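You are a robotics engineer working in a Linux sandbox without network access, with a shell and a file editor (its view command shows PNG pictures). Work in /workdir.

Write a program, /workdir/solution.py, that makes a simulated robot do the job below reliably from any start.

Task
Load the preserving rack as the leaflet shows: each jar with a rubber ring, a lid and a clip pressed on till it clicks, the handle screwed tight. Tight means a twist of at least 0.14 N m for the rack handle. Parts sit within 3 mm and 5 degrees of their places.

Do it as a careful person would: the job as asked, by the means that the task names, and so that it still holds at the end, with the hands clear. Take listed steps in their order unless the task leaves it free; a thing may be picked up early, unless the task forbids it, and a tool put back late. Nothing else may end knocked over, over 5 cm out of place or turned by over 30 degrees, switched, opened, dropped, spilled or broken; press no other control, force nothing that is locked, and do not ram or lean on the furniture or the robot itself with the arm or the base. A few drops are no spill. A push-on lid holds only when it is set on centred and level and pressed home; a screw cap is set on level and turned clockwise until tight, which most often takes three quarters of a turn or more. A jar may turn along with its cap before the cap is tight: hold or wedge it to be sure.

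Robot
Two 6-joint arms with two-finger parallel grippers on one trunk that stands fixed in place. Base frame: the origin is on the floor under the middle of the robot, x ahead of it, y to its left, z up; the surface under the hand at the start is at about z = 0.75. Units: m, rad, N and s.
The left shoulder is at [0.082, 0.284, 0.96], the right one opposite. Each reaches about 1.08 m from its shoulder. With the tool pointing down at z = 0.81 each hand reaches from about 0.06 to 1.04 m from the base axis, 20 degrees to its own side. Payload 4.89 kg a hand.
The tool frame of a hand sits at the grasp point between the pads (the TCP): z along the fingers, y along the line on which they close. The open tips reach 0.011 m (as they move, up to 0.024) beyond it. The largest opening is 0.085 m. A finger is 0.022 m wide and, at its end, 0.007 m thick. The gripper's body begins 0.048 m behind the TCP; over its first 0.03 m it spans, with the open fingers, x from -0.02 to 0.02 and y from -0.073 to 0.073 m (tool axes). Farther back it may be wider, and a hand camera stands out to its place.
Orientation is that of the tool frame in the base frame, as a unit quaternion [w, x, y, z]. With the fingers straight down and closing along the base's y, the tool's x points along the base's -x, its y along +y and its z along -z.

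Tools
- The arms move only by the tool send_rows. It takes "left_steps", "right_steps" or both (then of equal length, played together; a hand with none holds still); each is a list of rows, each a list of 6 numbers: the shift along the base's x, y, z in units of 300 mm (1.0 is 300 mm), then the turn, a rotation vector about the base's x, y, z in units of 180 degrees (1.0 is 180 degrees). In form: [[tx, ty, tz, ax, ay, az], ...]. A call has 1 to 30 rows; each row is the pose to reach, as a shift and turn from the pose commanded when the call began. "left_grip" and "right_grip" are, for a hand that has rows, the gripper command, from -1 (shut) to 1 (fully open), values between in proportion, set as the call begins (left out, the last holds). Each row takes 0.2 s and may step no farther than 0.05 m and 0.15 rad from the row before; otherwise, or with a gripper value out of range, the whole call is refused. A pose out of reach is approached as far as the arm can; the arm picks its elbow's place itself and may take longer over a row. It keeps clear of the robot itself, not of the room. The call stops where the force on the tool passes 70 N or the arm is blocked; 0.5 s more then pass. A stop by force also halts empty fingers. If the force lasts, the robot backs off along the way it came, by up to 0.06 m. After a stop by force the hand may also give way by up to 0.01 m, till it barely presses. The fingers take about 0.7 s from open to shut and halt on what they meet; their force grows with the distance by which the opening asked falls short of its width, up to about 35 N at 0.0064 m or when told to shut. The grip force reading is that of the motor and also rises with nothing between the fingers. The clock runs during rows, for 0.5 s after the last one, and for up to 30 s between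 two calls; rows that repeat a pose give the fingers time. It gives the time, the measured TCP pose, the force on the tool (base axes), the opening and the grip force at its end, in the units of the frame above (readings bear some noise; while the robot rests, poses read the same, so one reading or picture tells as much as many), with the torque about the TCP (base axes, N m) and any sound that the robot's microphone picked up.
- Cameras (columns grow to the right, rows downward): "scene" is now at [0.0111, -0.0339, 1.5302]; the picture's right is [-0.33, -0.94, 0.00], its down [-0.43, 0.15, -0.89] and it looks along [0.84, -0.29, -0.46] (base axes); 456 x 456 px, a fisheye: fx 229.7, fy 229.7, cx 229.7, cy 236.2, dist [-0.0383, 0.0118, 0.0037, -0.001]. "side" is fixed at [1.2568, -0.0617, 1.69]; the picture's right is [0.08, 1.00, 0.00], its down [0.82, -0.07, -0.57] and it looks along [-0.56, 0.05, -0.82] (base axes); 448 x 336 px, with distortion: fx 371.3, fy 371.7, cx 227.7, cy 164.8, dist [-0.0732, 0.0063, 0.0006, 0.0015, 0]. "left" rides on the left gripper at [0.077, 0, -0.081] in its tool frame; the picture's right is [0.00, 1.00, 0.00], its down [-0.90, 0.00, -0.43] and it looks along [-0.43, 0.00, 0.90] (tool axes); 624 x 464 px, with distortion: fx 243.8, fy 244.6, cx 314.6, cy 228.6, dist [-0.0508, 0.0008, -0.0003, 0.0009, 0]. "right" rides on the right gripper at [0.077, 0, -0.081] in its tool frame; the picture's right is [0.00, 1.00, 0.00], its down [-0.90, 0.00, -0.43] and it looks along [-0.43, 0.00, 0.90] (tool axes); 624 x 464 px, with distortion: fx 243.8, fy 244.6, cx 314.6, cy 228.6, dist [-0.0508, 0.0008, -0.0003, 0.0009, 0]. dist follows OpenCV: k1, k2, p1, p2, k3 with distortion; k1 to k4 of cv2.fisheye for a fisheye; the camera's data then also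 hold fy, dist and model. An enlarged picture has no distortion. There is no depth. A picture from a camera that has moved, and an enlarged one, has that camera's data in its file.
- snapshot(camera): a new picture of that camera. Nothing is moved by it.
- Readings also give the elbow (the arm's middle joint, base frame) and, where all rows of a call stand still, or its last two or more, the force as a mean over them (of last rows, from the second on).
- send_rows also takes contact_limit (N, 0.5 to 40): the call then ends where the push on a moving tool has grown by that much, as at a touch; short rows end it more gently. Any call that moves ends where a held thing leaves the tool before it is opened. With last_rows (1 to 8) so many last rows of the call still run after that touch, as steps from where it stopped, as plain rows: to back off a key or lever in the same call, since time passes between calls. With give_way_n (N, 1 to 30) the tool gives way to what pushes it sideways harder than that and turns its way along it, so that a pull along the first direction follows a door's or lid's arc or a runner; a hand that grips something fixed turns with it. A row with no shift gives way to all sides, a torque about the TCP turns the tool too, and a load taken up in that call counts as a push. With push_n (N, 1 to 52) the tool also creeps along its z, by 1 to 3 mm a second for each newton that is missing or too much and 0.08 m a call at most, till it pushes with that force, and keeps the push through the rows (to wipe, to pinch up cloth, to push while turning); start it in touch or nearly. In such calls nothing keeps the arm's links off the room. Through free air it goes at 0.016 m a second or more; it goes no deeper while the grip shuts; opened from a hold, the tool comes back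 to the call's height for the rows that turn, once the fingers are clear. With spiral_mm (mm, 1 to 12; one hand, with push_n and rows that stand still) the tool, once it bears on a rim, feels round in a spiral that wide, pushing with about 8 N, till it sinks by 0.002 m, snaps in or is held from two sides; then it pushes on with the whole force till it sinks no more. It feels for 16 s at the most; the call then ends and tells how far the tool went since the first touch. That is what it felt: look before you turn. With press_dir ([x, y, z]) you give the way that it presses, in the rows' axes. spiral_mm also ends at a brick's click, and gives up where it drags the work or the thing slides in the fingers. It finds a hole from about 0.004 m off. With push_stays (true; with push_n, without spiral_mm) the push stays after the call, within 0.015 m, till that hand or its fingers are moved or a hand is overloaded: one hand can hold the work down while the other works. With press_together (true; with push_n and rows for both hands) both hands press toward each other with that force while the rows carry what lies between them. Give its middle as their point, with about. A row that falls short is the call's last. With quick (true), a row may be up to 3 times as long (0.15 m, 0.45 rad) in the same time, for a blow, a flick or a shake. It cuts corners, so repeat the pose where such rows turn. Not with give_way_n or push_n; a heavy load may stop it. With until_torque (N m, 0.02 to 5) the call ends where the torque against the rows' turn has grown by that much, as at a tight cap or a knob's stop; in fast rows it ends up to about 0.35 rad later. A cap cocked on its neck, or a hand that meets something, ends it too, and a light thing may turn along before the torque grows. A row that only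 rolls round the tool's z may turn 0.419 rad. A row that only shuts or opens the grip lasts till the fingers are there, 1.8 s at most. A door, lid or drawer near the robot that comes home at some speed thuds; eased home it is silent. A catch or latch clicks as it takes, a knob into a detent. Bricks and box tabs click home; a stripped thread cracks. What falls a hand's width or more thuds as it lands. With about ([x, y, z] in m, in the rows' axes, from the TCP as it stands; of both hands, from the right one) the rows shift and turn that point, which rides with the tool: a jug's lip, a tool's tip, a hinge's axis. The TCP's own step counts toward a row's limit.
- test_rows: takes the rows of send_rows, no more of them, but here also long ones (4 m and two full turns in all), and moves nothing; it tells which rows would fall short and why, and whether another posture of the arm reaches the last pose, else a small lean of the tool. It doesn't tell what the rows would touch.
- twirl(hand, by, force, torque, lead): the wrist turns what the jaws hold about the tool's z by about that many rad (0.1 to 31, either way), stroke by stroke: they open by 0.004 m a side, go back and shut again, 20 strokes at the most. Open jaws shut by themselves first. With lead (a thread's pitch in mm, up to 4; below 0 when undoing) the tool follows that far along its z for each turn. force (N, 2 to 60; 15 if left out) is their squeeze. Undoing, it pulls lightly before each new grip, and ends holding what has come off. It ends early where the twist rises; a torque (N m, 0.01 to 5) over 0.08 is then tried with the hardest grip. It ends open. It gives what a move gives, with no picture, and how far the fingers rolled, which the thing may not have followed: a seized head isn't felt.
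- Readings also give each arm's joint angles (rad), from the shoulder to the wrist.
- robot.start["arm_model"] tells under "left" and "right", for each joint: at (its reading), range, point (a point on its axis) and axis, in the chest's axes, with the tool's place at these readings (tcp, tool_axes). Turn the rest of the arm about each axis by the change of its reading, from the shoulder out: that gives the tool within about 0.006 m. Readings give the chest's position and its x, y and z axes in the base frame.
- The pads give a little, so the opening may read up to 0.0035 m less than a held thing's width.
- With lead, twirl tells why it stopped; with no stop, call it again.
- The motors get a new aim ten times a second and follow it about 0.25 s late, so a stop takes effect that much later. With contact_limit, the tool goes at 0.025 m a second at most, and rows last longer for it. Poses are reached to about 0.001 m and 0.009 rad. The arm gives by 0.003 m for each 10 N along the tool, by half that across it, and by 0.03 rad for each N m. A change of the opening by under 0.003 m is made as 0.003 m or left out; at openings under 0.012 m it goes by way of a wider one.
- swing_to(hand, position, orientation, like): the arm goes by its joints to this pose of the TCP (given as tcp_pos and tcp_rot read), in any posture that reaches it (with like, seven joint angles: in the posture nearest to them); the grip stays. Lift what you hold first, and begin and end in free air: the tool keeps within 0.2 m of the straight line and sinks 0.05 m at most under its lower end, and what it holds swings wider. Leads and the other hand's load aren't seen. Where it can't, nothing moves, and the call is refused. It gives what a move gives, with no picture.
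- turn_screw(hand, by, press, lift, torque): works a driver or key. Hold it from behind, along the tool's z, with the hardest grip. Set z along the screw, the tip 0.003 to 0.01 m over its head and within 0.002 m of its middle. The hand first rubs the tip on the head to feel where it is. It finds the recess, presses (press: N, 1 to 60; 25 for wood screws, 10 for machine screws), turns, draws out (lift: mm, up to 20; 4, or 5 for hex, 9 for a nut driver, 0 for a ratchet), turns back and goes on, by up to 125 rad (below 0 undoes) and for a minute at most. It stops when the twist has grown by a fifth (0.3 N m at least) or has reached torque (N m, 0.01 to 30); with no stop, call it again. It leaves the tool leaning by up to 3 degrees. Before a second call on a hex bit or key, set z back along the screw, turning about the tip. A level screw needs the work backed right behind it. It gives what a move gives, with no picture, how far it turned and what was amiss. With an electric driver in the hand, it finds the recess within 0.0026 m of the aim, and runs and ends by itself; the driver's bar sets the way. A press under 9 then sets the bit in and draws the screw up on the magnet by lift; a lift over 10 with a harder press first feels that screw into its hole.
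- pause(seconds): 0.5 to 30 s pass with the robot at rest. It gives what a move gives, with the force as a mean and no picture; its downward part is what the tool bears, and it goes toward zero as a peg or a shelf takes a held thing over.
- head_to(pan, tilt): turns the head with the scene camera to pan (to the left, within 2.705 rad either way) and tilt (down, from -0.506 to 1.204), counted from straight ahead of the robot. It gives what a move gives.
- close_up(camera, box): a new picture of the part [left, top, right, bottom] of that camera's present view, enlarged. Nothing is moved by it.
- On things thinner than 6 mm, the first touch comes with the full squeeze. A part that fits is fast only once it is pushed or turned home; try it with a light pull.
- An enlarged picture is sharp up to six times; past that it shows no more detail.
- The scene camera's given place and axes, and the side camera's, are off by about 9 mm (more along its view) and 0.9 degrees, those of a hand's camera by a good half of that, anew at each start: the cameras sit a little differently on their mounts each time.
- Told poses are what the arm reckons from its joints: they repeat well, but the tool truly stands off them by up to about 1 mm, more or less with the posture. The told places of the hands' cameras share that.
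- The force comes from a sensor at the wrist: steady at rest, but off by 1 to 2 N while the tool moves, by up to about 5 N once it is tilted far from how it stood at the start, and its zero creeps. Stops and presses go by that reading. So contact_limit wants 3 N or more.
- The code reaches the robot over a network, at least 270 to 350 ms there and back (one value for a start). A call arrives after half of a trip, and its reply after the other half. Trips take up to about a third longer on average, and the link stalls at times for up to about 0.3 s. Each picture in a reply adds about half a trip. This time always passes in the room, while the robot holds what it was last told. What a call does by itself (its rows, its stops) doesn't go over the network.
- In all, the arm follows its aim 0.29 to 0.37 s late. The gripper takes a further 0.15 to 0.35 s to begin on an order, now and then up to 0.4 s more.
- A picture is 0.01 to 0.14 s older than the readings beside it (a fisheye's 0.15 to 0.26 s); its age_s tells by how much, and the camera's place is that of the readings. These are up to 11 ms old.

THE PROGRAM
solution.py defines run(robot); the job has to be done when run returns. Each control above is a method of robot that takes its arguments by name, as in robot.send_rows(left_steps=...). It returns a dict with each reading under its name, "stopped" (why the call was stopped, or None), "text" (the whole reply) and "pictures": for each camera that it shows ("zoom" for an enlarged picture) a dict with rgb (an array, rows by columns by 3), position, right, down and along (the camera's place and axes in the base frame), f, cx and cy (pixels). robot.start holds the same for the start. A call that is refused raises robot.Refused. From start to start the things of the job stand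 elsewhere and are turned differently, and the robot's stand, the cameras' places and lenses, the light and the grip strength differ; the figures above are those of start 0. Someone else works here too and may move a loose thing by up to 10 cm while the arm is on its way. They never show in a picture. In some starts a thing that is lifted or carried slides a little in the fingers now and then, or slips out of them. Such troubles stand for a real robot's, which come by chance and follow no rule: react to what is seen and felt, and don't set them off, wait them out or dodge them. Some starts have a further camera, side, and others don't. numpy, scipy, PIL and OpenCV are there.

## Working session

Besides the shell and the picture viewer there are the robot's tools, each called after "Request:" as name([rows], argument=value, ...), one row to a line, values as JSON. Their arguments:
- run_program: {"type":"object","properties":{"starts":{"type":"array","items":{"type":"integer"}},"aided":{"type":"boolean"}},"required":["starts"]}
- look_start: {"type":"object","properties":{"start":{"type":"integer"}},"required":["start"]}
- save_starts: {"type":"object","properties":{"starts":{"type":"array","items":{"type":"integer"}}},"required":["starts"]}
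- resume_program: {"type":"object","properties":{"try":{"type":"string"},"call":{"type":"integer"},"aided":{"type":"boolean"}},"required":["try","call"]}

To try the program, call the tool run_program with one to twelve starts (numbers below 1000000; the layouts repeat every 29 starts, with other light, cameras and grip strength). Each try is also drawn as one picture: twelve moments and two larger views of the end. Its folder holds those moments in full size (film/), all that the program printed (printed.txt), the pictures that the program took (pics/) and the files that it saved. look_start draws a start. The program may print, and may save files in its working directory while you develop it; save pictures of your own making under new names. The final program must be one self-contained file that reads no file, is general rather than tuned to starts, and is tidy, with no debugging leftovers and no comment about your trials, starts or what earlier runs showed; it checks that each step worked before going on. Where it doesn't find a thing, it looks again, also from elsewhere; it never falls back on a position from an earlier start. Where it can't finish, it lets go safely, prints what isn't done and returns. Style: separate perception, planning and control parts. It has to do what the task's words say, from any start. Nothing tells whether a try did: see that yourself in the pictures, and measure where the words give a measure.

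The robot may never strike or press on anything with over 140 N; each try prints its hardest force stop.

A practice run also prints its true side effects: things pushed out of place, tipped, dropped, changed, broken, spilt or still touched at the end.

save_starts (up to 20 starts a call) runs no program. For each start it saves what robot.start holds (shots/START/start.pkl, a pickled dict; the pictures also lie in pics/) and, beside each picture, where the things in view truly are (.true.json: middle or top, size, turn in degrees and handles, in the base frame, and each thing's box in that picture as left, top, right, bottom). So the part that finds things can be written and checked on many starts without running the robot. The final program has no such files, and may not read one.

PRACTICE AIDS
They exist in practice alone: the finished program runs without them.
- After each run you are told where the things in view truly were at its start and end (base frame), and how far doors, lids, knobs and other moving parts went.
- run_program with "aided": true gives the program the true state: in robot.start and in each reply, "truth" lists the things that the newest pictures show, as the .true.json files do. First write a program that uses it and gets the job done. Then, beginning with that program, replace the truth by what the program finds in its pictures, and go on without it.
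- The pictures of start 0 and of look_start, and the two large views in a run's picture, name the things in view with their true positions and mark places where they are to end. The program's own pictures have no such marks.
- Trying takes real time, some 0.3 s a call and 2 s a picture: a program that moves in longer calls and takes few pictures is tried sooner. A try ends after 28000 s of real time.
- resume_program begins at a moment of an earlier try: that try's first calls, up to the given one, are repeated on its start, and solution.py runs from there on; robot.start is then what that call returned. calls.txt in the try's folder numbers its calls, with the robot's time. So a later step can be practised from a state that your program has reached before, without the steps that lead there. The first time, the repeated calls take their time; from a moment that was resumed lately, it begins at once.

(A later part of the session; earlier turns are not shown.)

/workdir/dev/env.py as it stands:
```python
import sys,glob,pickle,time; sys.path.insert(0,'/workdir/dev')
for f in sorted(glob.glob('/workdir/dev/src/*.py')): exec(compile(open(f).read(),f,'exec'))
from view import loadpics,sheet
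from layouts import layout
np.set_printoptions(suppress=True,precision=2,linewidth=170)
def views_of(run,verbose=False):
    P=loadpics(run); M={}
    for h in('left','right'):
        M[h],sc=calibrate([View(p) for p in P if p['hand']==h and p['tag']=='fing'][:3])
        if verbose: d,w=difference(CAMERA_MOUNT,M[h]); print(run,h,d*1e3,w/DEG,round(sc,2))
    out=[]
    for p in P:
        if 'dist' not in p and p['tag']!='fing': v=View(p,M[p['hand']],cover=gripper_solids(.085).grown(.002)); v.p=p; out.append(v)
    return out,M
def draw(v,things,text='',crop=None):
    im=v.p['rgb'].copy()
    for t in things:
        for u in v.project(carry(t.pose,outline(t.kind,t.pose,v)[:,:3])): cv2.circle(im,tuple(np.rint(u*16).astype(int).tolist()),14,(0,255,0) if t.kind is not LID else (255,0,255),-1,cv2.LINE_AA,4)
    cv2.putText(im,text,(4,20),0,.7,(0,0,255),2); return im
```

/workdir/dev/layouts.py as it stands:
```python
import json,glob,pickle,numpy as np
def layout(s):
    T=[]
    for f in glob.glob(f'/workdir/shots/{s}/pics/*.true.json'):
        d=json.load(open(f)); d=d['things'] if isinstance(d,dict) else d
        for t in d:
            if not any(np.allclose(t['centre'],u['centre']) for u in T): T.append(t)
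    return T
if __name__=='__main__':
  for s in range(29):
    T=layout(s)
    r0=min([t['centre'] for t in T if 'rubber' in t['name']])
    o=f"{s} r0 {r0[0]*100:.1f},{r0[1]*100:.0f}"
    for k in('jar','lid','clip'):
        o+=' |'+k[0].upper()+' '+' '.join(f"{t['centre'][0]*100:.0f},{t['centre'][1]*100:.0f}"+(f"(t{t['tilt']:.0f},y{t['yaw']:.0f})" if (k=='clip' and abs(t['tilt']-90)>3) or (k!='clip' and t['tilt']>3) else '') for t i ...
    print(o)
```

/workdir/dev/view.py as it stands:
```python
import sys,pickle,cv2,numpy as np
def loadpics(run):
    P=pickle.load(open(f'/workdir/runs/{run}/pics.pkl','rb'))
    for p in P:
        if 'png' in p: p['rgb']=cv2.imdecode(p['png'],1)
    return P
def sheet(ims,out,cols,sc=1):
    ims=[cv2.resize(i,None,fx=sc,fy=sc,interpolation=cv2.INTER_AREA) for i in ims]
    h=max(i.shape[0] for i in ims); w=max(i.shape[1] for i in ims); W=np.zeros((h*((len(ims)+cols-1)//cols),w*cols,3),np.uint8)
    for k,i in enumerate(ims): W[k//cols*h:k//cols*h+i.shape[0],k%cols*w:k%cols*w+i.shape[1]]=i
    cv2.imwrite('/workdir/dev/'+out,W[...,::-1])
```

```bash
cd /workdir/dev; cat src/60_job.py; cat debug.py; cat x_two.py; cat simplan.py
```

```text
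# ======================================================================================
# The task
# ======================================================================================
PARKING = {"left": pointing((0.42, 0.5, 0.98), -Z, -X),
           "right": pointing((0.42, -0.6, 0.98), -Z, -X)}
# For each look over the bench: the arm, where its camera is, which way it faces, its zone of y.
LOOKOUTS = (("right", (0.72, -0.02, 1.23), -Y, (-0.29, 0.08)),
            ("right", (0.72, -0.34, 1.23), -Y, (-1.0, -0.25)),
            ("left", (0.72, 0.11, 1.23), Y, (0.04, 1.0)))
SIDESTEPS = (0, 0, 0), (-0.11, 0.02, 0), (0.06, -0.02, -0.03)
TIGHT = 0.2             # N m, with a margin over what is asked
MOST_SETBACKS = 8       # for one part
MOST_MOVES = 14
MOST_PROBES = 60


class Job:
    """Brings the parts to their places in the leaflet's order."""

    def __init__(self, robot):
        self.arms = {side: Arm(robot, side) for side in PARKING}
        self.scene = Scene()
        self.planner = Planner(self.scene, list(self.arms.values()))
        self.lost = None            # the thing that was last lost from sight
        self.searches = 0           # since a thing was last found

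    def do(self):
        for arm in self.arms.values():
            self.calibrate(arm)
        while place := self.next_place():
            try:
                self.advance(place)
            except Setback as setback:
                print(f"{place.name}: {setback}")
                place.setbacks += 1
                self.recover()

    def next_place(self):
        return next((place for place in self.scene.places if place.ready
                     and place.moves < MOST_MOVES and place.setbacks < MOST_SETBACKS), None)

    def advance(self, place):
        """Makes one move toward filling the place: a part goes there, or aside to be taken anew."""
        place.moves += 1
        self.planner.whim = 0.5 * max(place.setbacks - 1, 0)
        if self.lost or not self.scene.loose(place.kind):
            self.search(place.kind)
        if place.ready:
            move = self.aim(place)
            self.take(move)
            self.put(move.arm, move.goal)

    def finish(self):
        for arm in self.arms.values():
            with contextlib.suppress(Setback):
                self.park(arm)
        missing = [place.name for place in self.scene.places if not place.thing]
        print("Not done: " + ", ".join(missing) if missing else "The rack is loaded.")

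    # ---- getting about

    def park(self, arm):
        if not arm.is_near(PARKING[arm.side], 0.02, np.pi):
            arm.follow(self.planner.route(arm, PARKING[arm.side]))

    def bring(self, arm, pose, opening=None):
        """Takes one hand to a pose, with the other one out of the way."""
        for other in self.arms.values():
            if other is not arm:
                self.park(other)
        if arm.is_near(pose, 0.012, 12 * DEG):
            arm.follow([pose], 0.5, opening)
        else:
            arm.follow(self.planner.route(arm, pose), 0.8 if arm.thing else 1.0, opening)

    def feel_way(self, arm, tool, away, length, beyond):
        """Comes in along a line till it touches or is a little beyond the pose, and eases off.

        Returns how far short of the pose it ends."""
        distances = np.r_[np.arange(length, 9 * MM, -6 * MM)[1:], np.linspace(7 * MM, -beyond, 7)]
        if arm.feel_along(self.planner.line(arm, tool, away, distances)):
            arm.ease_off(away)
        return (arm.pose[:3, 3] - tool[:3, 3]) @ away

    def back_away(self, arm, away, length):
        arm.follow(self.planner.line(arm, arm.pose, away, np.linspace(0, length, 9)[1:]), 0.35)

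    # ---- looking

    def calibrate(self, arm):
        for turn in (0, 40, -40, 80):
            pose = nudged(PARKING[arm.side], 0 * Z, Z * turn * DEG)
            with contextlib.suppress(Setback):
                arm.follow(self.planner.route(arm, pose), opening=WIDEST)
                if arm.camera.calibrate():
                    return

    def forget(self, thing):
        if thing in self.scene.things:
            self.scene.things.remove(thing)
        self.lost = thing

    def search(self, kind):
        """Looks for missing things: where one was last seen, then all over the bench.

        Each further search is more thorough and made from a little elsewhere."""
        scene, lost, self.lost = self.scene, self.lost, None
        kinds = [kind] if scene.things else [JAR, HANDLE, RING, LID, CLIP]
        sidestep = SIDESTEPS[self.searches % len(SIDESTEPS)]
        lookouts = [(side, np.add(eye, sidestep), *rest) for side, eye, *rest in LOOKOUTS]
        if lost:
            x, y = np.clip(lost.position[:2], (0.55, -0.5), (0.95, 0.35))
            lookouts.insert(0, ("left" if y > 0 else "right", (x - 0.07, y, 1.15), X, (-1, 1)))
        thorough, self.searches = bool(scene.things) or self.searches > 0, self.searches + 1
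        for side, eye, facing, zone in lookouts:
            if any(map(scene.misses, kinds)):
                arm, tool = self.arms[side], pointing(eye, -Z, -facing) @ frame(-CAMERA_MOUNT[:3, 3])
                self.bring(arm, arm.kinematics.within_reach(tool), WIDEST)
                arm.camera.survey(scene, kinds, zone, thorough)
        if scene.rack is None:
            raise Setback("the rack is not in sight")
        if not scene.misses(kind):
            self.searches = 0

    def aim(self, place):
        """Chooses a thing, goes to look at it closely and settles how to take it."""
        things = self.scene.loose(place.kind)
        for looks in range(4):
            move = self.planner.next_move(things, place)
            if move is None:
                for thing in things:
                    self.forget(thing)
                raise Setback(f"no {place.kind.name} is in sight and within reach")
            if looks == 3 or looks and move.arm.is_near(self.standoff(move), 0.02, 25 * DEG):
                return move
            self.bring(move.arm, self.standoff(move), max(move.grip.opening, 0.07))
            if not move.arm.camera.find_again(move.thing, self.scene):
                self.forget(move.thing)
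                raise Setback(f"the {place.kind.name} is no longer where it was")
            things = [move.thing]

    def standoff(self, move):
        return self.planner.line(move.arm, move.tool, -move.tool[:3, 2], [STANDOFF])[0]

    # ---- handling

    def take(self, move):
        arm, thing, away = move.arm, move.thing, -move.tool[:3, 2]
        self.bring(arm, self.standoff(move), move.grip.opening)
        arm.set_opening(move.grip.opening)
        short = self.feel_way(arm, move.tool, away, STANDOFF, 3 * MM * (thing.kind is RING))
        if short > 4 * MM:
            self.back_away(arm, away, STANDOFF - short)
            raise Setback(f"the fingers met something on the way to the {thing.kind.name}")
        if thing.kind is HANDLE and move.grip.firm and self.scene.bench.outside_rack(thing.position) < -0.09:
            arm.unscrew(2 * TIGHT)
            thing.pose = arm.pose @ inverse(move.grip.pose)
        if not arm.take_hold(thing, move.grip):
            arm.let_go(max(move.grip.opening, min(arm.opening + 8 * MM, WIDEST)))
            self.back_away(arm, away, STANDOFF)
            raise Setback(f"the fingers did not get hold of the {thing.kind.name}")
        self.back_away(arm, Z, 0.035)

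    def line_up(self, arm, goal):
        """Carries the held thing over its goal, measures both, and returns the pose to go to."""
        for looks in range(4):
            found = self.planner.putting(arm, arm.thing, arm.grip, goal)
            if found is None:
                raise Setback(f"the {arm.thing.kind.name} can't be put there as it is held")
            hover = self.planner.line(arm, found[1], Z, [HOVER[arm.thing.kind]])[0]
            settled = looks == 3 or looks and arm.is_near(hover, 6 * MM, 7 * DEG)
            self.bring(arm, hover)
            if settled:
                return found[1]
            if arm.camera.find_held(arm.thing):
                arm.grip = replace(arm.grip, pose=inverse(arm.thing.pose) @ arm.pose)
            if goal.place and arm.camera.find_landmark(goal.place, self.scene):
                goal = self.planner.goal_at(goal.place)

    def lower(self, arm, goal):
        """Sets the held thing down on its goal, lightly."""
        kind = arm.thing.kind
        for _ in range(3):
            tool = self.line_up(arm, goal)
            short = self.feel_way(arm, tool, Z, HOVER[kind], 5 * MM)
            if kind is HANDLE and goal.place and SLACK[kind] < short < 11 * MM:
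                short = self.feel_for_stud(arm, tool, short)
            if short < (SLACK[kind] if goal.place else 8 * MM):
                return
            self.back_away(arm, Z, HOVER[kind] - short)
        raise Setback(f"the {kind.name} does not go down")

    def feel_for_stud(self, arm, tool, top):
        """Hops the handle's socket about on the stud's top till it goes over it."""
        misses = []
        for _ in range(MOST_PROBES):
            misses.append(arm.pose[:3, 3] - tool[:3, 3])
            aim = shifted(tool, self.planner.next_probe(misses))
            hop = [shifted(arm.pose, 2 * MM * Z)]
            heights = np.r_[top + 2 * MM, np.arange(top + 2 * MM, -4 * MM, -2 * MM)]
            arm.feel_along(hop + self.planner.line(arm, aim, Z, heights))
            arm.ease_off(Z)
            short = arm.pose[2, 3] - tool[2, 3]
            if short < top - 3.5 * MM:
                break
        return short

    def put(self, arm, goal):
        thing, opening, place = arm.thing, arm.grip.opening, goal.place
        self.lower(arm, goal)
        tight = True
        if place and place.kind is CLIP:
            if not arm.press_till_click():
                self.back_away(arm, Z, HOVER[CLIP])
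                raise Setback("it did not click")
            place.thing = thing
        elif place and place.kind is HANDLE:
            tight = arm.screw_till_tight(TIGHT)
        arm.let_go(opening)
        self.back_away(arm, -arm.pose[:3, 2], STANDOFF)
        if not tight:
            raise Setback("it did not get tight")
        if place and place.kind is not CLIP:
            self.check(arm, thing, place)

    def check(self, arm, thing, place):
        """Looks at a part that was put in its place, and counts it in only if it sits well."""
        arm.set_opening(WIDEST)
        place.thing, found = None, arm.camera.find_seated(place, self.scene)
        if found is None:
            self.forget(thing)
            raise Setback("it is not to be seen in its place")
        thing.pose, thing.score = found.pose, found.score
        if not self.scene.sits_well(thing, place):
            raise Setback("it does not sit well")
        place.thing, place.checked_from = thing, (arm, arm.pose)

    # ---- after a setback

    def recover(self):
        bench = self.scene.bench
        at_rack = any(arm.thing and bench.outside_rack(arm.thing.position) < 0.02
                      for arm in self.arms.values())
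        for arm in self.arms.values():
            self.empty(arm)
        if at_rack:
            self.review()

    def empty(self, arm):
        """Puts aside what is still in the hand, or takes note that it has slipped out."""
        thing = arm.thing
        if thing and arm.holds(arm.grip.width):
            with contextlib.suppress(Setback):
                self.put(arm, self.planner.goal_aside(thing, thing.tilt > 45 * DEG))
        if arm.thing:
            self.forget(thing)
            with contextlib.suppress(Setback):
                arm.let_go(arm.grip.opening)

    def review(self):
        """Checks again the parts in the rack that may have been knocked out of place."""
        for place in self.scene.uncovered():
            if place.checked_from and place.kind is not JAR:
                arm, pose = place.checked_from
                try:
                    self.bring(arm, pose, WIDEST)
                    self.check(arm, place.thing, place)
                except Setback as setback:
                    print(f"{place.name}: {setback}")


def run(robot):
    job = Job(robot)
    job.do()
    job.finish()


# ---------------------------------------------------------------- development logging
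import pickle, time, traceback, builtins
np.set_printoptions(suppress=True, precision=1, linewidth=200)
D = dict(pic=0, truth=[], looks=[], t=0, job=None, n=0, w0=time.time(), setbacks=0)
class Abort(BaseException): pass
MAXPICS, MAXSET = 260, 9
def log(*a):
    with open('log.txt', 'a') as f: builtins.print(f"{D['t']:6.1f}", *a, file=f)
def print(*a):
    log('!!', *a); builtins.print(*a); D['setbacks'] += 1
    if D['setbacks'] > MAXSET: raise Abort
def pz(T):
    return f"({T[0,3]*1e3:.1f},{T[1,3]*1e3:.1f},{T[2,3]*1e3:.1f}) t{angle(T[:3,2],Z)/DEG:.0f}"
def tz(T):
    return f"({T[0,3]*1e3:.1f},{T[1,3]*1e3:.1f},{T[2,3]*1e3:.1f}) t{angle(T[:3,2],-Z)/DEG:.0f} y{np.arctan2(T[1,0],T[0,0])/DEG:.0f}"
NAMES = dict(jar='plum jar', ring='rubber ring', lid='glass lid', clip='spring clip')
def err(kind, T):
    c = [t for t in D['truth'] if t['name'] == NAMES.get(kind.name)]
    if not c: return ''
    t = min(c, key=lambda t: norm(t['centre'] - T[:3, 3]))
    return f"err{(T[:3,3]-t['centre'])*1e3} tt{t['tilt']}"
SHIM = {'arm_model': {'left': {'point': [[0.06, 0.42, 0.0]]}, 'right': {'point': [[0.06, -0.42, 0.0]]}}, 'chest position': [0.0, 0.0001, 0.96]}
class Spy:
    def __init__(s, r):
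        s.r = r; s.start = r.start; s.Refused = r.Refused; s.n = 0
        if 'left' not in (r.start.get('pictures') or {}) or 'arm_model' not in r.start:
            s.start = dict(SHIM, **r.pause(seconds=0.5))
            s.start['pictures'] = {h: r.snapshot(camera=h)['pictures'][h] for h in ('left', 'right')}
    def __getattr__(s, name):
        def call(**k):
            r = getattr(s.r, name)(**k); s.n += 1; D['t'] = r.get('time', D['t']); D['n'] = s.n
            if r.get('pictures'):
                D['pic'] += 1; T = r.get('truth') or []; D['truth'] = T['things'] if isinstance(T, dict) else T
            odd = [x[:110] for x in r['text'].split('\n') if x.startswith(('heard', 'stopped', 'fingers'))]
            h = 'left' if 'left_steps' in k or k.get('hand') == 'left' else 'right'
            if name == 'twirl': odd += [x[:200] for x in r['text'].split('\n') if 'roll' in x or 'torque asked' in x]
            if name != 'close_up' and (odd or 'push_n' in k):
                log('    #', s.n, name, k.get('push_n', ''), np.array(r[h+'_tcp_pos'])*1e3, 'F', r[h+'_wrist_force'], 'w', r[h+'_gripper_width'], *odd)
            return r
        return call
def wrap(cls, name, after, before=None):
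    f = getattr(cls, name)
    def g(self, *a, **k):
        b = before(self, *a) if before else None
        t0 = time.process_time(); r = f(self, *a, **k); D['cpu'] = time.process_time() - t0
        after(self, r, b, *a); return r
    setattr(cls, name, g)
_enlarge = Camera.enlarge
def enlarge(self, limits):
    if D['pic'] > MAXPICS: raise Abort
    p = _enlarge(self, limits); q = dict(p); q['jpg'] = cv2.imencode('.jpg', q.pop('rgb'), [cv2.IMWRITE_JPEG_QUALITY, 96, cv2.IMWRITE_JPEG_SAMPLING_FACTOR, cv2.IMWRITE_JPEG_SAMPLING_FACTOR_444])[1]
    sc = D['job'].scene; st = lambda t: t and (t.kind.name, t.pose.copy(), t.score)
    q.update(i=D['pic'], hand=self.arm.side, mount=self.mount, white=self.white, opening=self.arm.opening, tcp=self.arm.pose, limits=list(limits), truth=D['truth'], tag=D.get('tag'),
             things=[st(t) for t in sc.things], rack=st(sc.rack), stands=sc.bench and (sc.bench.stands.poses, sc.bench.stands.halves, sc.bench.stands.bores),
             placed=[sc.things.index(p.thing) if p.thing else None for p in sc.places], subject=D.get('subject'))
    with open('pics.pkl', 'ab') as f: pickle.dump(q, f)
    return p
Camera.enlarge = enlarge
def tag(name):
    def b(self, x=None, *a):
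        sc = D['job'].scene; D['tag'] = name
        D['subject'] = sc.things.index(x) if isinstance(x, Thing) and x in sc.things else sc.places.index(x) if isinstance(x, Place) else ([k.name for k in a[0]], a[1], a[2]) if name == 'survey' else None
        return x.pose.copy() if isinstance(x, Thing) else sc.landmark(x).pose.copy() if isinstance(x, Place) else len(sc.things)
    return b
mv = lambda a, b: f"d{difference(a,b)[0]*1e3} r{norm(difference(a,b)[1])/DEG:.1f}"
wrap(Camera, 'calibrate', lambda s, r, b: log('calib', s.arm.side, r, mv(CAMERA_MOUNT, s.mount)), tag('calib'))
wrap(Camera, 'survey', lambda s, r, b, sc, *z: log(f"survey p{D['pic']} cpu{D['cpu']:.0f}", z[1:], *[f"\n          {t.kind.name} {pz(t.pose)} s{t.score:.2f}" for t in sc.things[b:]]), tag('survey'))
wrap(Camera, 'find_again', lambda s, r, b, t, sc: log(f"  again p{D['pic']}", r, t.kind.name, pz(t.pose), f's{t.score:.2f}', mv(b, t.pose), err(t.kind, t.pose)), tag('again'))
wrap(Camera, 'find_held', lambda s, r, b, t: log(f"  held p{D['pic']}", r, f's{t.score:.2f}', mv(b, t.pose), err(t.kind, t.pose)), tag('held'))
wrap(Camera, 'find_landmark', lambda s, r, b, p, sc: log(f"  mark p{D['pic']}", r, mv(b, sc.landmark(p).pose), err(sc.landmark(p).kind, sc.landmark(p).pose)), tag('mark'))
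wrap(Camera, 'find_seated', lambda s, r, b, p, sc: log(f"  seated p{D['pic']}", r and (f's{r.score:.2f} d{(r.position-sc.seat(p)[:3,3])*1e3} t{r.tilt/DEG:.1f} '+err(r.kind, r.pose))), tag('seated'))
wrap(Job, 'aim', lambda s, m, b, p: log(f"MOVE {p.name} #{D['n']} wall{time.time()-D['w0']:.0f}", m.arm.side, 'grip', GRIPS[p.kind].index(m.grip), tz(m.tool), 'to', 'place' if m.goal.place else 'aside'+pz(m.goal.poses[0]), f'c{m.cost:.1f}'))
wrap(Job, 'feel_way', lambda s, r, b, arm, tool, *a: log(f'  feel {tz(tool)} short {r*1e3:.1f}', f'{norm(arm.force-arm.free_force):.1f}N', 'off', (arm.pose[:2,3]-tool[:2,3])*1e3))
wrap(Arm, 'take_hold', lambda s, r, b, t, g: log('  hold', r, f'{s.opening*1e3:.1f}'))
wrap(Job, 'feel_for_stud', lambda s, r, b, arm, tool, top: log(f'  stud top {top*1e3:.1f} -> {r*1e3:.1f} #{D["n"]} off', (arm.pose[:2,3]-tool[:2,3])*1e3))
def run(robot):
    job = D['job'] = Job(Spy(robot))
    try:
        DEV(job)
    except Abort: log('ABORT'); builtins.print('ABORT')
    except Exception:
        log(traceback.format_exc()); builtins.print(traceback.format_exc()[-300:])
    builtins.print('missing', [p.name for p in job.scene.places if not p.thing], 'cpu', round(time.process_time()), 'wall', round(time.time()-D['w0']), 'pics', D['pic'], 'calls', D['n'])
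def DEV(job):
    job.do(); job.finish()
def DEV(job):
    arm=job.arms['right']; t=arm.reply['time']
    (x_handle if t>1000 else x_square if t>100 else x_ring)(job,arm)
def txt(arm): return [l[:170] for l in arm.reply['text'].split('\n') if l.startswith(('stopped','the right tool','heard'))]
def snap(arm,name,point,r=.06):
    local = carry(inverse(arm.pose @ arm.camera.mount), point[None])[0]; flat = local[:2]/local[2]; c=arm.camera
    middle=c.centre+c.focal*flat; half=np.clip(c.focal*r*norm(local)/local[2]**2/c.size[1],1/12,.5)*c.size; middle=np.clip(middle,half,c.size-half)
    p=_enlarge(c,[*(middle-half),*(middle+half)]); cv2.imwrite(name+'.jpg',p['rgb'][...,::-1]); return View(p,c.mount,gripper_solids(arm.opening+MM))
def x_handle(job,arm):
    arm.camera.mount=np.array([[0.00580737242151006, -0.9048593103264869, -0.42567112063074364, 0.07578023621893676], [0.9999575906702491, 0.002212087640267193, 0.008939995817796854, 0.0009441037334148028], [-0.007147816625247338, -0.4257049860898356, 0.9048337822681826, -0.077496669085243], [0.0, 0.0, 0.0, 1.0]])
    H=pointing((0.830,-0.130,0.9245),-Z,-X); rng=np.random.default_rng(1)
    th=Thing(HANDLE,frame((0.83,-0.13,0.9245-.014))); rel=inverse(H)@th.pose
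    def held():
        th.pose=arm.pose@rel; x,y,z=arm.pose[:3,:3].T; v=snap(arm,'h',th.position-.04*Z)
        f=refine(HANDLE,th.pose,v,freedom([x*1.5*MM,y*.7*MM,z*1.5*MM],[y*3*DEG,x*1.5*DEG]))
        return 'foot',(carry(f.pose,np.array([[0,0,-.1196]]))[0]-arm.pose[:3,3])*1e3,round(f.score,2)
    for k in range(20):
        a=rng.uniform(0,6.28); r=rng.uniform(.8,2.4); A=shifted(H,r*MM*np.array([np.cos(a),np.sin(a),0]))
        arm.send([A]*3); log('--',k,'off',(A[:2,3]-H[:2,3])*1e3,*held())
        arm.send([shifted(A,-k*MM*Z) for k in(2,4,6,8,10,12,14)],contact_limit=4); top=arm.pose[2,3]; n=D['n']; t=D['t']
        if top<.916: log('direct')
        elif k%2==0:
            for i in range(2):
                arm.send([arm.pose]*3,push_n=8,spiral_mm=4); log('spiral',(arm.pose[:3,3]-H[:3,3])*1e3,arm.force,txt(arm))
                if arm.pose[2,3]<top-.004: break
        else:
            s=np.arange(1,151)*.6; ang=np.sqrt(4*np.pi*s/.6); rad=ang*.6/2/np.pi; pts=np.column_stack([rad*np.cos(ang),rad*np.sin(ang),0*s])*MM+A[:3,3]
            for i in range(5):
                rows=[shifted(arm.pose,(p-arm.pose[:3,3])*(1,1,0)) for p in pts[30*i:30*i+30]]
                arm.send(rows,push_n=3,press_dir=[0,0,-1]); log('slide',(arm.pose[:3,3]-H[:3,3])*1e3,arm.force,txt(arm))
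                if arm.pose[2,3]<top-.004: break
        log('RESULT',k%2,arm.pose[2,3]<.916,D['n']-n,round(D['t']-t))
        arm.send([shifted(arm.pose,(H[2,3]-arm.pose[2,3])*Z)]*3)
def x_square(job,arm):
    C=np.array([.7839,-.2261,.8435]); snap(arm,'s0',C)
    for yaw in(0,90):
        T=pointing(C+Z*(fingertip(.054)-.004),-Z,turned(Z*yaw*DEG)[:3,:3]@-X)
        arm.follow([shifted(arm.pose,.0*Z),shifted(T,.06*Z)],1,.068); arm.set_opening(.068)
        arm.send([shifted(T,k*MM*Z) for k in(50,40,30,20,10,5,0,0)],contact_limit=4); log('down',tz(arm.pose),arm.force,txt(arm))
        arm.send([arm.pose],.053); arm.send([arm.pose]*2); log('shut',arm.opening,arm.force); snap(arm,f'q{yaw}',C)
        arm.set_opening(.068); arm.follow([shifted(T,.06*Z)],.4); snap(arm,f's{yaw}b',C); log([ (t['centre'],t['tilt']) for t in D['truth'] if t['name']=='rubber ring'])
def x_ring(job,arm):
    T0=job.arms['right'].robot.start['truth']; T0=T0['things'] if isinstance(T0,dict) else T0
    R=sorted([np.array(t['centre']) for t in T0 if t['name']=='rubber ring'],key=lambda c:c[0]); log(R)
    tr=lambda n:[(np.array(t['centre'])*1e3,t['tilt']) for t in D['truth'] if t['name']==n and norm(np.array(t['centre'])-arm.pose[:3,3])<.2]
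    for k,(C,op,pitch) in enumerate(zip(R,(.048,.040,.0,.044),(0,0,0,55))):
        T=pointing(C+Z*(fingertip(.05)-.004),-Z,-X)
        arm.follow(job.planner.route(arm,shifted(T,.07*Z)),1,.066); arm.set_opening(.066)
        arm.follow([T],.3); arm.send([arm.pose],op); arm.send([arm.pose]*2); log('pinch',op,arm.opening,arm.reply['right_grip_force']); snap(arm,f'r{k}a',C)
        arm.send([shifted(T,z*Z) for z in(.01,.02,.03,.04,.05,.05)]); snap(arm,f'r{k}b',C+.05*Z); log('lifted',arm.opening,txt(arm),tr('rubber ring'))
        P=np.array([.5,-.3+.1*k,.75+.003+.027*np.sin(pitch*DEG)]); G=nudged(frame(P),0*Z,-Y*pitch*DEG)@shifted(T,-C)
        try:
            arm.follow(job.planner.route(arm,shifted(G,.04*Z)),.8); arm.follow([G],.3); snap(arm,f'r{k}c',P); log('there',arm.opening,tr('rubber ring'))
        except Setback as e: log(e,txt(arm))
        arm.set_opening(.066); arm.follow([shifted(arm.pose,.06*Z)],.4); snap(arm,f'r{k}d',P); log('left',tr('rubber ring'))
"the job on true layouts with a fake robot: tests planning only"
exec(open('/workdir/dev/env.py').read())
import traceback
def true_scene(s,sc):
    T=layout(s); r0=np.array(min(t['centre'] for t in T if 'rubber' in t['name']))
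    rack=np.array([r0[0]+.155,r0[1]+.17,.767]); sc.rack=Thing(RACK,frame(rack),1); b=sc.bench=Bench(sc.rack.pose)
    sc.things.append(Thing(HANDLE,frame((r0[0],rack[1],.882)),1)); b.add_stand(sc.things[-1])
    for t in T:
        k=dict(plum=JAR,rubber=RING,glass=LID,spring=CLIP)[t['name'].split()[0]]; c=np.array(t['centre']); tilt=t['tilt']*DEG
        pose=frame(c,Z*t['yaw']*DEG)
        if k is LID and tilt>DEG:
            e=1e-3; g=np.array([b.inside_board(c+e*a)-b.inside_board(c) for a in(X,Y,0*Z)]); pose=frame(c,unit(np.cross(g,Z))*tilt)
        elif k is CLIP and t['tilt']>3:
            pose=pose@turned(X*90*DEG)
            if abs(t['tilt']-90)>3:
                c2=[pose@turned(a*d*DEG) for a in(X,Z) for d in range(-30,31,2)]; pose=min(c2,key=lambda p:abs(b.ground.distance(carry(p,k.points)).min()))
        elif k is JAR and t['tilt']>45: pose=pose@turned(X*90*DEG)
        sc.things.append(Thing(k,pose,.7))
        if k is RING: b.add_stand(sc.things[-1])
class Fake:
    class Refused(Exception): pass
    def __init__(s,n): s.start=pickle.load(open(f'/workdir/shots/{n}/start.pkl','rb')); s.r=dict(s.start); s.t=0; s.n=0
    def send_rows(s,**k):
        h='left' if 'left_steps' in k else 'right'; rows=np.array(k[h+'_steps']); assert len(rows)<=30
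        P=frame(s.r[h+'_tcp_pos'],Rotation.from_quat(np.roll(s.r[h+'_tcp_rot'],-1)).as_rotvec()); Q=[P]+[nudged(P,r[:3]*.3,r[3:]*np.pi) for r in rows]
        for a,b in zip(Q,Q[1:]):
            d,w=difference(a,b); assert norm(d)<.05 and norm(w)<.15,(d,w)
        an=s.job.arms[h].kinematics.angles(np.array(Q)); assert an[:,2].min()>.1 and np.abs(an[:,5]).max()<3.05,an
        s.r=dict(s.r); s.r[h+'_tcp_pos']=Q[-1][:3,3]; s.r[h+'_tcp_rot']=np.roll(Rotation.from_matrix(Q[-1][:3,:3]).as_quat(),1); s.r['text']='heard: snap'
        if h+'_grip' in k: s.r[h+'_gripper_width']=max((k[h+'_grip']+1)/2*.085,s.w if k[h+'_grip']==-1 else 0)
        s.t+=len(rows)*.2+.85; s.n+=1; return s.r
    def twirl(s,**k): return dict(s.r,text='torque asked for')
def survey(s,sc,*z):
    if sc.rack is None: true_scene(N,sc); s.robot.all=list(sc.things)
    sc.things=list(s.robot.all)
Camera.calibrate=lambda s:True; Camera.survey=survey; Camera.find_again=Camera.find_held=Camera.find_landmark=lambda *a:True
Camera.find_seated=lambda s,p,sc:Thing(p.kind,sc.seat(p),.8)
_take=Job.take
def take(s,m):
    m.arm.robot.w=m.grip.width; OUT.append(f"{m.thing.kind.name[0].upper()}{m.arm.side[0]}{GRIPS[m.thing.kind].index(m.grip)}t{angle(m.tool[:3,2],-Z)/DEG:.0f}"); _take(s,m)
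Job.take=take
_lu=Job.line_up
def lu(s,arm,goal):
    r=_lu(s,arm,goal); OUT[-1]+=f">{'' if goal.place else 'A' if goal.costs[0]<8 else 'LAY'}{angle(r[:3,2],-Z)/DEG:.0f}"; return r
Job.line_up=lu
_fw=Job.feel_way
Job.feel_way=lambda s,arm,tool,away,length,beyond:_fw(s,arm,tool,away,length,0)
if __name__=='__main__':
  for N in map(int,sys.argv[1:]):
    f=Fake(N); f.job=Job(f); OUT=[]; t0=time.process_time()
    try: f.job.do(); f.job.finish()
    except Exception: traceback.print_exc(limit=-4)
    print(N,' '.join(OUT),f'T{f.t:.0f} n{f.n} cpu{time.process_time()-t0:.0f}',flush=True)
```

```bash
cd /workdir; ls runs | tail -40; for s in 29 30 31 35 36 37 38 39 40 41 42 43; do echo "== $s"; grep -E '!!|ABORT' runs/016_start$s/log.txt | cut -c1-120; done; df -h . | tail -1; nproc; cat dev/env.py dev/rp.py
```

```text
009_start16
009_start22
010_start1
010_start11
010_start2
010_start20
010_start23
010_start4
010_start5
010_start9
011_start11
011_start2
011_start23
011_start4
011_start9
012_start11
012_start2
012_start23
012_start4
013_start3
014_start3
015_start4
015_start5
016_start29
016_start30
016_start31
016_start35
016_start36
016_start37
016_start38
016_start39
016_start40
016_start41
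016_start42
016_start43
017_start0
018_start35
019_start37
020_start35
021_start37
== 29
 390.0 !! lid 1: the lid can't be put there as it is held
 452.4 !! lid 1: the lid can't be put there as it is held
 664.8 !! clip 1: the clip slipped out of the fingers
 754.4 !! clip 1: the clip slipped out of the fingers
1314.1 !! The rack is loaded.
== 30
 244.3 !! jar 4: the jar slipped out of the fingers
 374.3 !! ring 3: the ring slipped out of the fingers
 408.4 !! ring 3: the ring can't be put there as it is held
 467.8 !! ring 3: it does not sit well
 472.6 !! ring 3: the ring is no longer where it was
 502.3 !! ring 3: no ring is in sight and within reach
 538.2 !! ring 3: no ring is in sight and within reach
 573.8 !! ring 3: no ring is in sight and within reach
 646.4 !! ring 3: the fingers did not get hold of the ring
 648.6 !! ring 4: the ring is no longer where it was
 648.6 ABORT
== 31
 228.4 !! ring 1: the ring slipped out of the fingers
 257.4 !! ring 1: the ring slipped out of the fingers
 300.3 !! ring 1: it does not sit well
 318.5 !! ring 1: the fingers did not get hold of the ring
 320.8 !! ring 1: the ring is no longer where it was
 350.2 !! ring 1: the fingers did not get hold of the ring
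 353.9 !! ring 1: the ring is no longer where it was
 398.6 !! ring 3: the ring is no longer where it was
 422.0 !! ring 3: no ring is in sight and within reach
 453.1 !! ring 3: no ring is in sight and within reach
 453.1 ABORT
== 35
 329.4 !! ring 4: it does not sit well
 329.4 !! ring 4: no ring is in sight and within reach
 334.6 !! ring 4: no ring is in sight and within reach
 345.9 !! ring 4: no ring is in sight and within reach
 352.9 !! ring 4: no ring is in sight and within reach
 357.7 !! ring 4: no ring is in sight and within reach
 362.4 !! ring 4: no ring is in sight and within reach
 367.2 !! ring 4: no ring is in sight and within reach
1010.9 !! Not done: ring 4, lid 4, clip 4
== 36
 787.5 !! clip 4: the clip slipped out of the fingers
 835.1 !! clip 4: the clip slipped out of the fingers
1260.7 !! The rack is loaded.
== 37
 281.8 !! jar 4: the jar does not go down
 345.3 !! ring 1: the fingers did not get hold of the ring
 608.9 !! clip 1: the clip is no longer where it was
 965.7 !! clip 4: the clip is no longer where it was
1558.2 !! handle: the handle does not go down
1758.9 !! The rack is loaded.
== 38
1330.4 !! handle: it did not get tight
1332.1 !! handle: the handle is no longer where it was
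1598.8 !! The rack is loaded.
== 39
 262.2 !! jar 4: the jar does not go down
 337.0 !! jar 4: it does not sit well
 367.8 !! jar 4: it does not sit well
 405.1 !! jar 4: it does not sit well
 454.3 !! jar 4: it does not sit well
 486.3 !! jar 4: it does not sit well
 532.5 !! jar 4: it does not sit well
 566.2 !! jar 4: it does not sit well
 569.8 !! ring 1: the ring is no longer where it was
 576.5 !! ring 1: the ring is no longer where it was
 576.5 ABORT
== 40
 222.2 !! jar 4: the fingers met something on the way to the jar
 224.4 !! jar 4: the jar is no longer where it was
 357.7 !! ring 3: the fingers did not get hold of the ring
 407.8 !! ring 4: the ring slipped out of the fingers
 439.8 !! ring 4: no ring is in sight and within reach
 461.6 !! ring 4: no ring is in sight and within reach
 484.9 !! ring 4: no ring is in sight and within reach
 508.0 !! ring 4: no ring is in sight and within reach
 529.9 !! ring 4: no ring is in sight and within reach
 552.4 !! ring 4: no ring is in sight and within reach
 552.4 ABORT
== 41
1267.4 !! The rack is loaded.
== 42
 151.5 !! jar 2: the jar slipped out of the fingers
 615.1 !! clip 1: the clip does not go down
1019.6 !! clip 4: it did not click
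1044.4 !! lid 4: it is not to be seen in its place
1074.8 !! lid 4: no lid is in sight and within reach
1092.2 !! lid 4: the lid is no longer where it was
1100.6 !! lid 4: the lid is no longer where it was
1127.7 !! lid 4: no lid is in sight and within reach
1144.1 !! lid 4: the lid is no longer where it was
1152.0 !! lid 4: the lid is no longer where it was
1152.0 ABORT
== 43
 307.2 !! ring 3: the ring slipped out of the fingers
 337.4 !! ring 3: the ring slipped out of the fingers
 361.5 !! ring 3: the ring slipped out of the fingers
 436.9 !! ring 4: the fingers did not get hold of the ring
 454.1 !! ring 4: the fingers did not get hold of the ring
 471.5 !! ring 4: the fingers did not get hold of the ring
 509.8 !! ring 4: the ring slipped out of the fingers
 525.8 !! ring 4: no ring is in sight and within reach
 531.5 !! ring 4: no ring is in sight and within reach
 537.1 !! ring 4: no ring is in sight and within reach
 537.1 ABORT
/dev/vda        252G  3.3G   78G   4% /
2
import sys,glob,pickle,time; sys.path.insert(0,'/workdir/dev')
for f in sorted(glob.glob('/workdir/dev/src/*.py')): exec(compile(open(f).read(),f,'exec'))
from view import loadpics,sheet
from layouts import layout
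np.set_printoptions(suppress=True,precision=2,linewidth=170)
def views_of(run,verbose=False):
    P=loadpics(run); M={}
    for h in('left','right'):
        M[h],sc=calibrate([View(p) for p in P if p['hand']==h and p['tag']=='fing'][:3])
        if verbose: d,w=difference(CAMERA_MOUNT,M[h]); print(run,h,d*1e3,w/DEG,round(sc,2))
    out=[]
    for p in P:
        if 'dist' not in p and p['tag']!='fing': v=View(p,M[p['hand']],cover=gripper_solids(.085).grown(.002)); v.p=p; out.append(v)
    return out,M
def draw(v,things,text='',crop=None):
    im=v.p['rgb'].copy()
    for t in things:
        for u in v.project(carry(t.pose,outline(t.kind,t.pose,v)[:,:3])): cv2.circle(im,tuple(np.rint(u*16).astype(int).tolist()),14,(0,255,0) if t.kind is not LID else (255,0,255),-1,cv2.LINE_AA,4)
    cv2.putText(im,text,(4,20),0,.7,(0,0,255),2); return im
"replay of stored pictures"
exec(open('/workdir/dev/env.py').read())
from sv import judge
KINDS={k.name:k for k in(JAR,RING,LID,CLIP,HANDLE,RACK)}
def load(run):
    P=[]
    with open(f'/workdir/runs/{run}/pics.pkl','rb') as f:
        while True:
            try: P.append(pickle.load(f))
            except EOFError: return P
def mkview(p):
    p=dict(p,rgb=cv2.imdecode(p['jpg'],1)); v=View(p,p['mount'],gripper_solids(p['opening']+MM)); v.p=p; return v
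class FakeArm: pass
class FakeCam(Camera):
    def __init__(s,ps):
        s.ps=ps; s.arm=FakeArm(); s.arm.pose=ps[0]['tcp']; s.arm.opening=ps[0]['opening']; s.mount=ps[0]['mount']; s.white=ps[0]['white']; s.views=[mkview(p) for p in ps]; s.n=0
    def view(s,l): return s.views[0]
    def look(s,point,radius):
        s.n+=1; V=s.views[1:] or s.views
        return min(V,key=lambda v:np.abs((v.project(point)-v.size/2)/v.size).max())
def scene_of(p):
    sc=Scene(); mk=lambda t:Thing(KINDS[t[0]],t[1].copy(),t[2]); sc.rack=mk(p['rack']); sc.things=[mk(t) for t in p['things']]
    sc.bench=Bench(sc.rack.pose); a,b,c=p['stands']; sc.bench.stands=Solids(a,b,np.full(len(a),np.nan))
    for pl,i in zip(sc.places,p['placed']): pl.thing=None if i is None else sc.things[i]
    return sc
def stations(P):
    G=[]
    for p in P:
        if p['tag']=='survey':
            if tuple(p['limits'])==Camera.OVERVIEW_BOX: G.append([])
            G[-1].append(p)
    return G
def resurvey(run,thorough=False):
    sc=Scene(); cams=[]
    for g in stations(load(run))[:3]:
        c=FakeCam(g); z=g[0]['subject']; z=z[1] if len(z)==3 else z; c.survey(sc,[JAR,HANDLE,RING,LID,CLIP],z,thorough); cams.append(c)
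    print('looks',[c.n for c in cams])
    judge(int(run.split('start')[1]),[(t.kind.name,t.position*1e3,t.tilt/DEG,t.score) for t in sc.things]); return sc,cams
def hintsheet(c,kind):
    v=c.views[0]; im=(v.p['rgb']*.5+hint(kind,v,c.white)[...,None]*127).astype(np.uint8); return im
```

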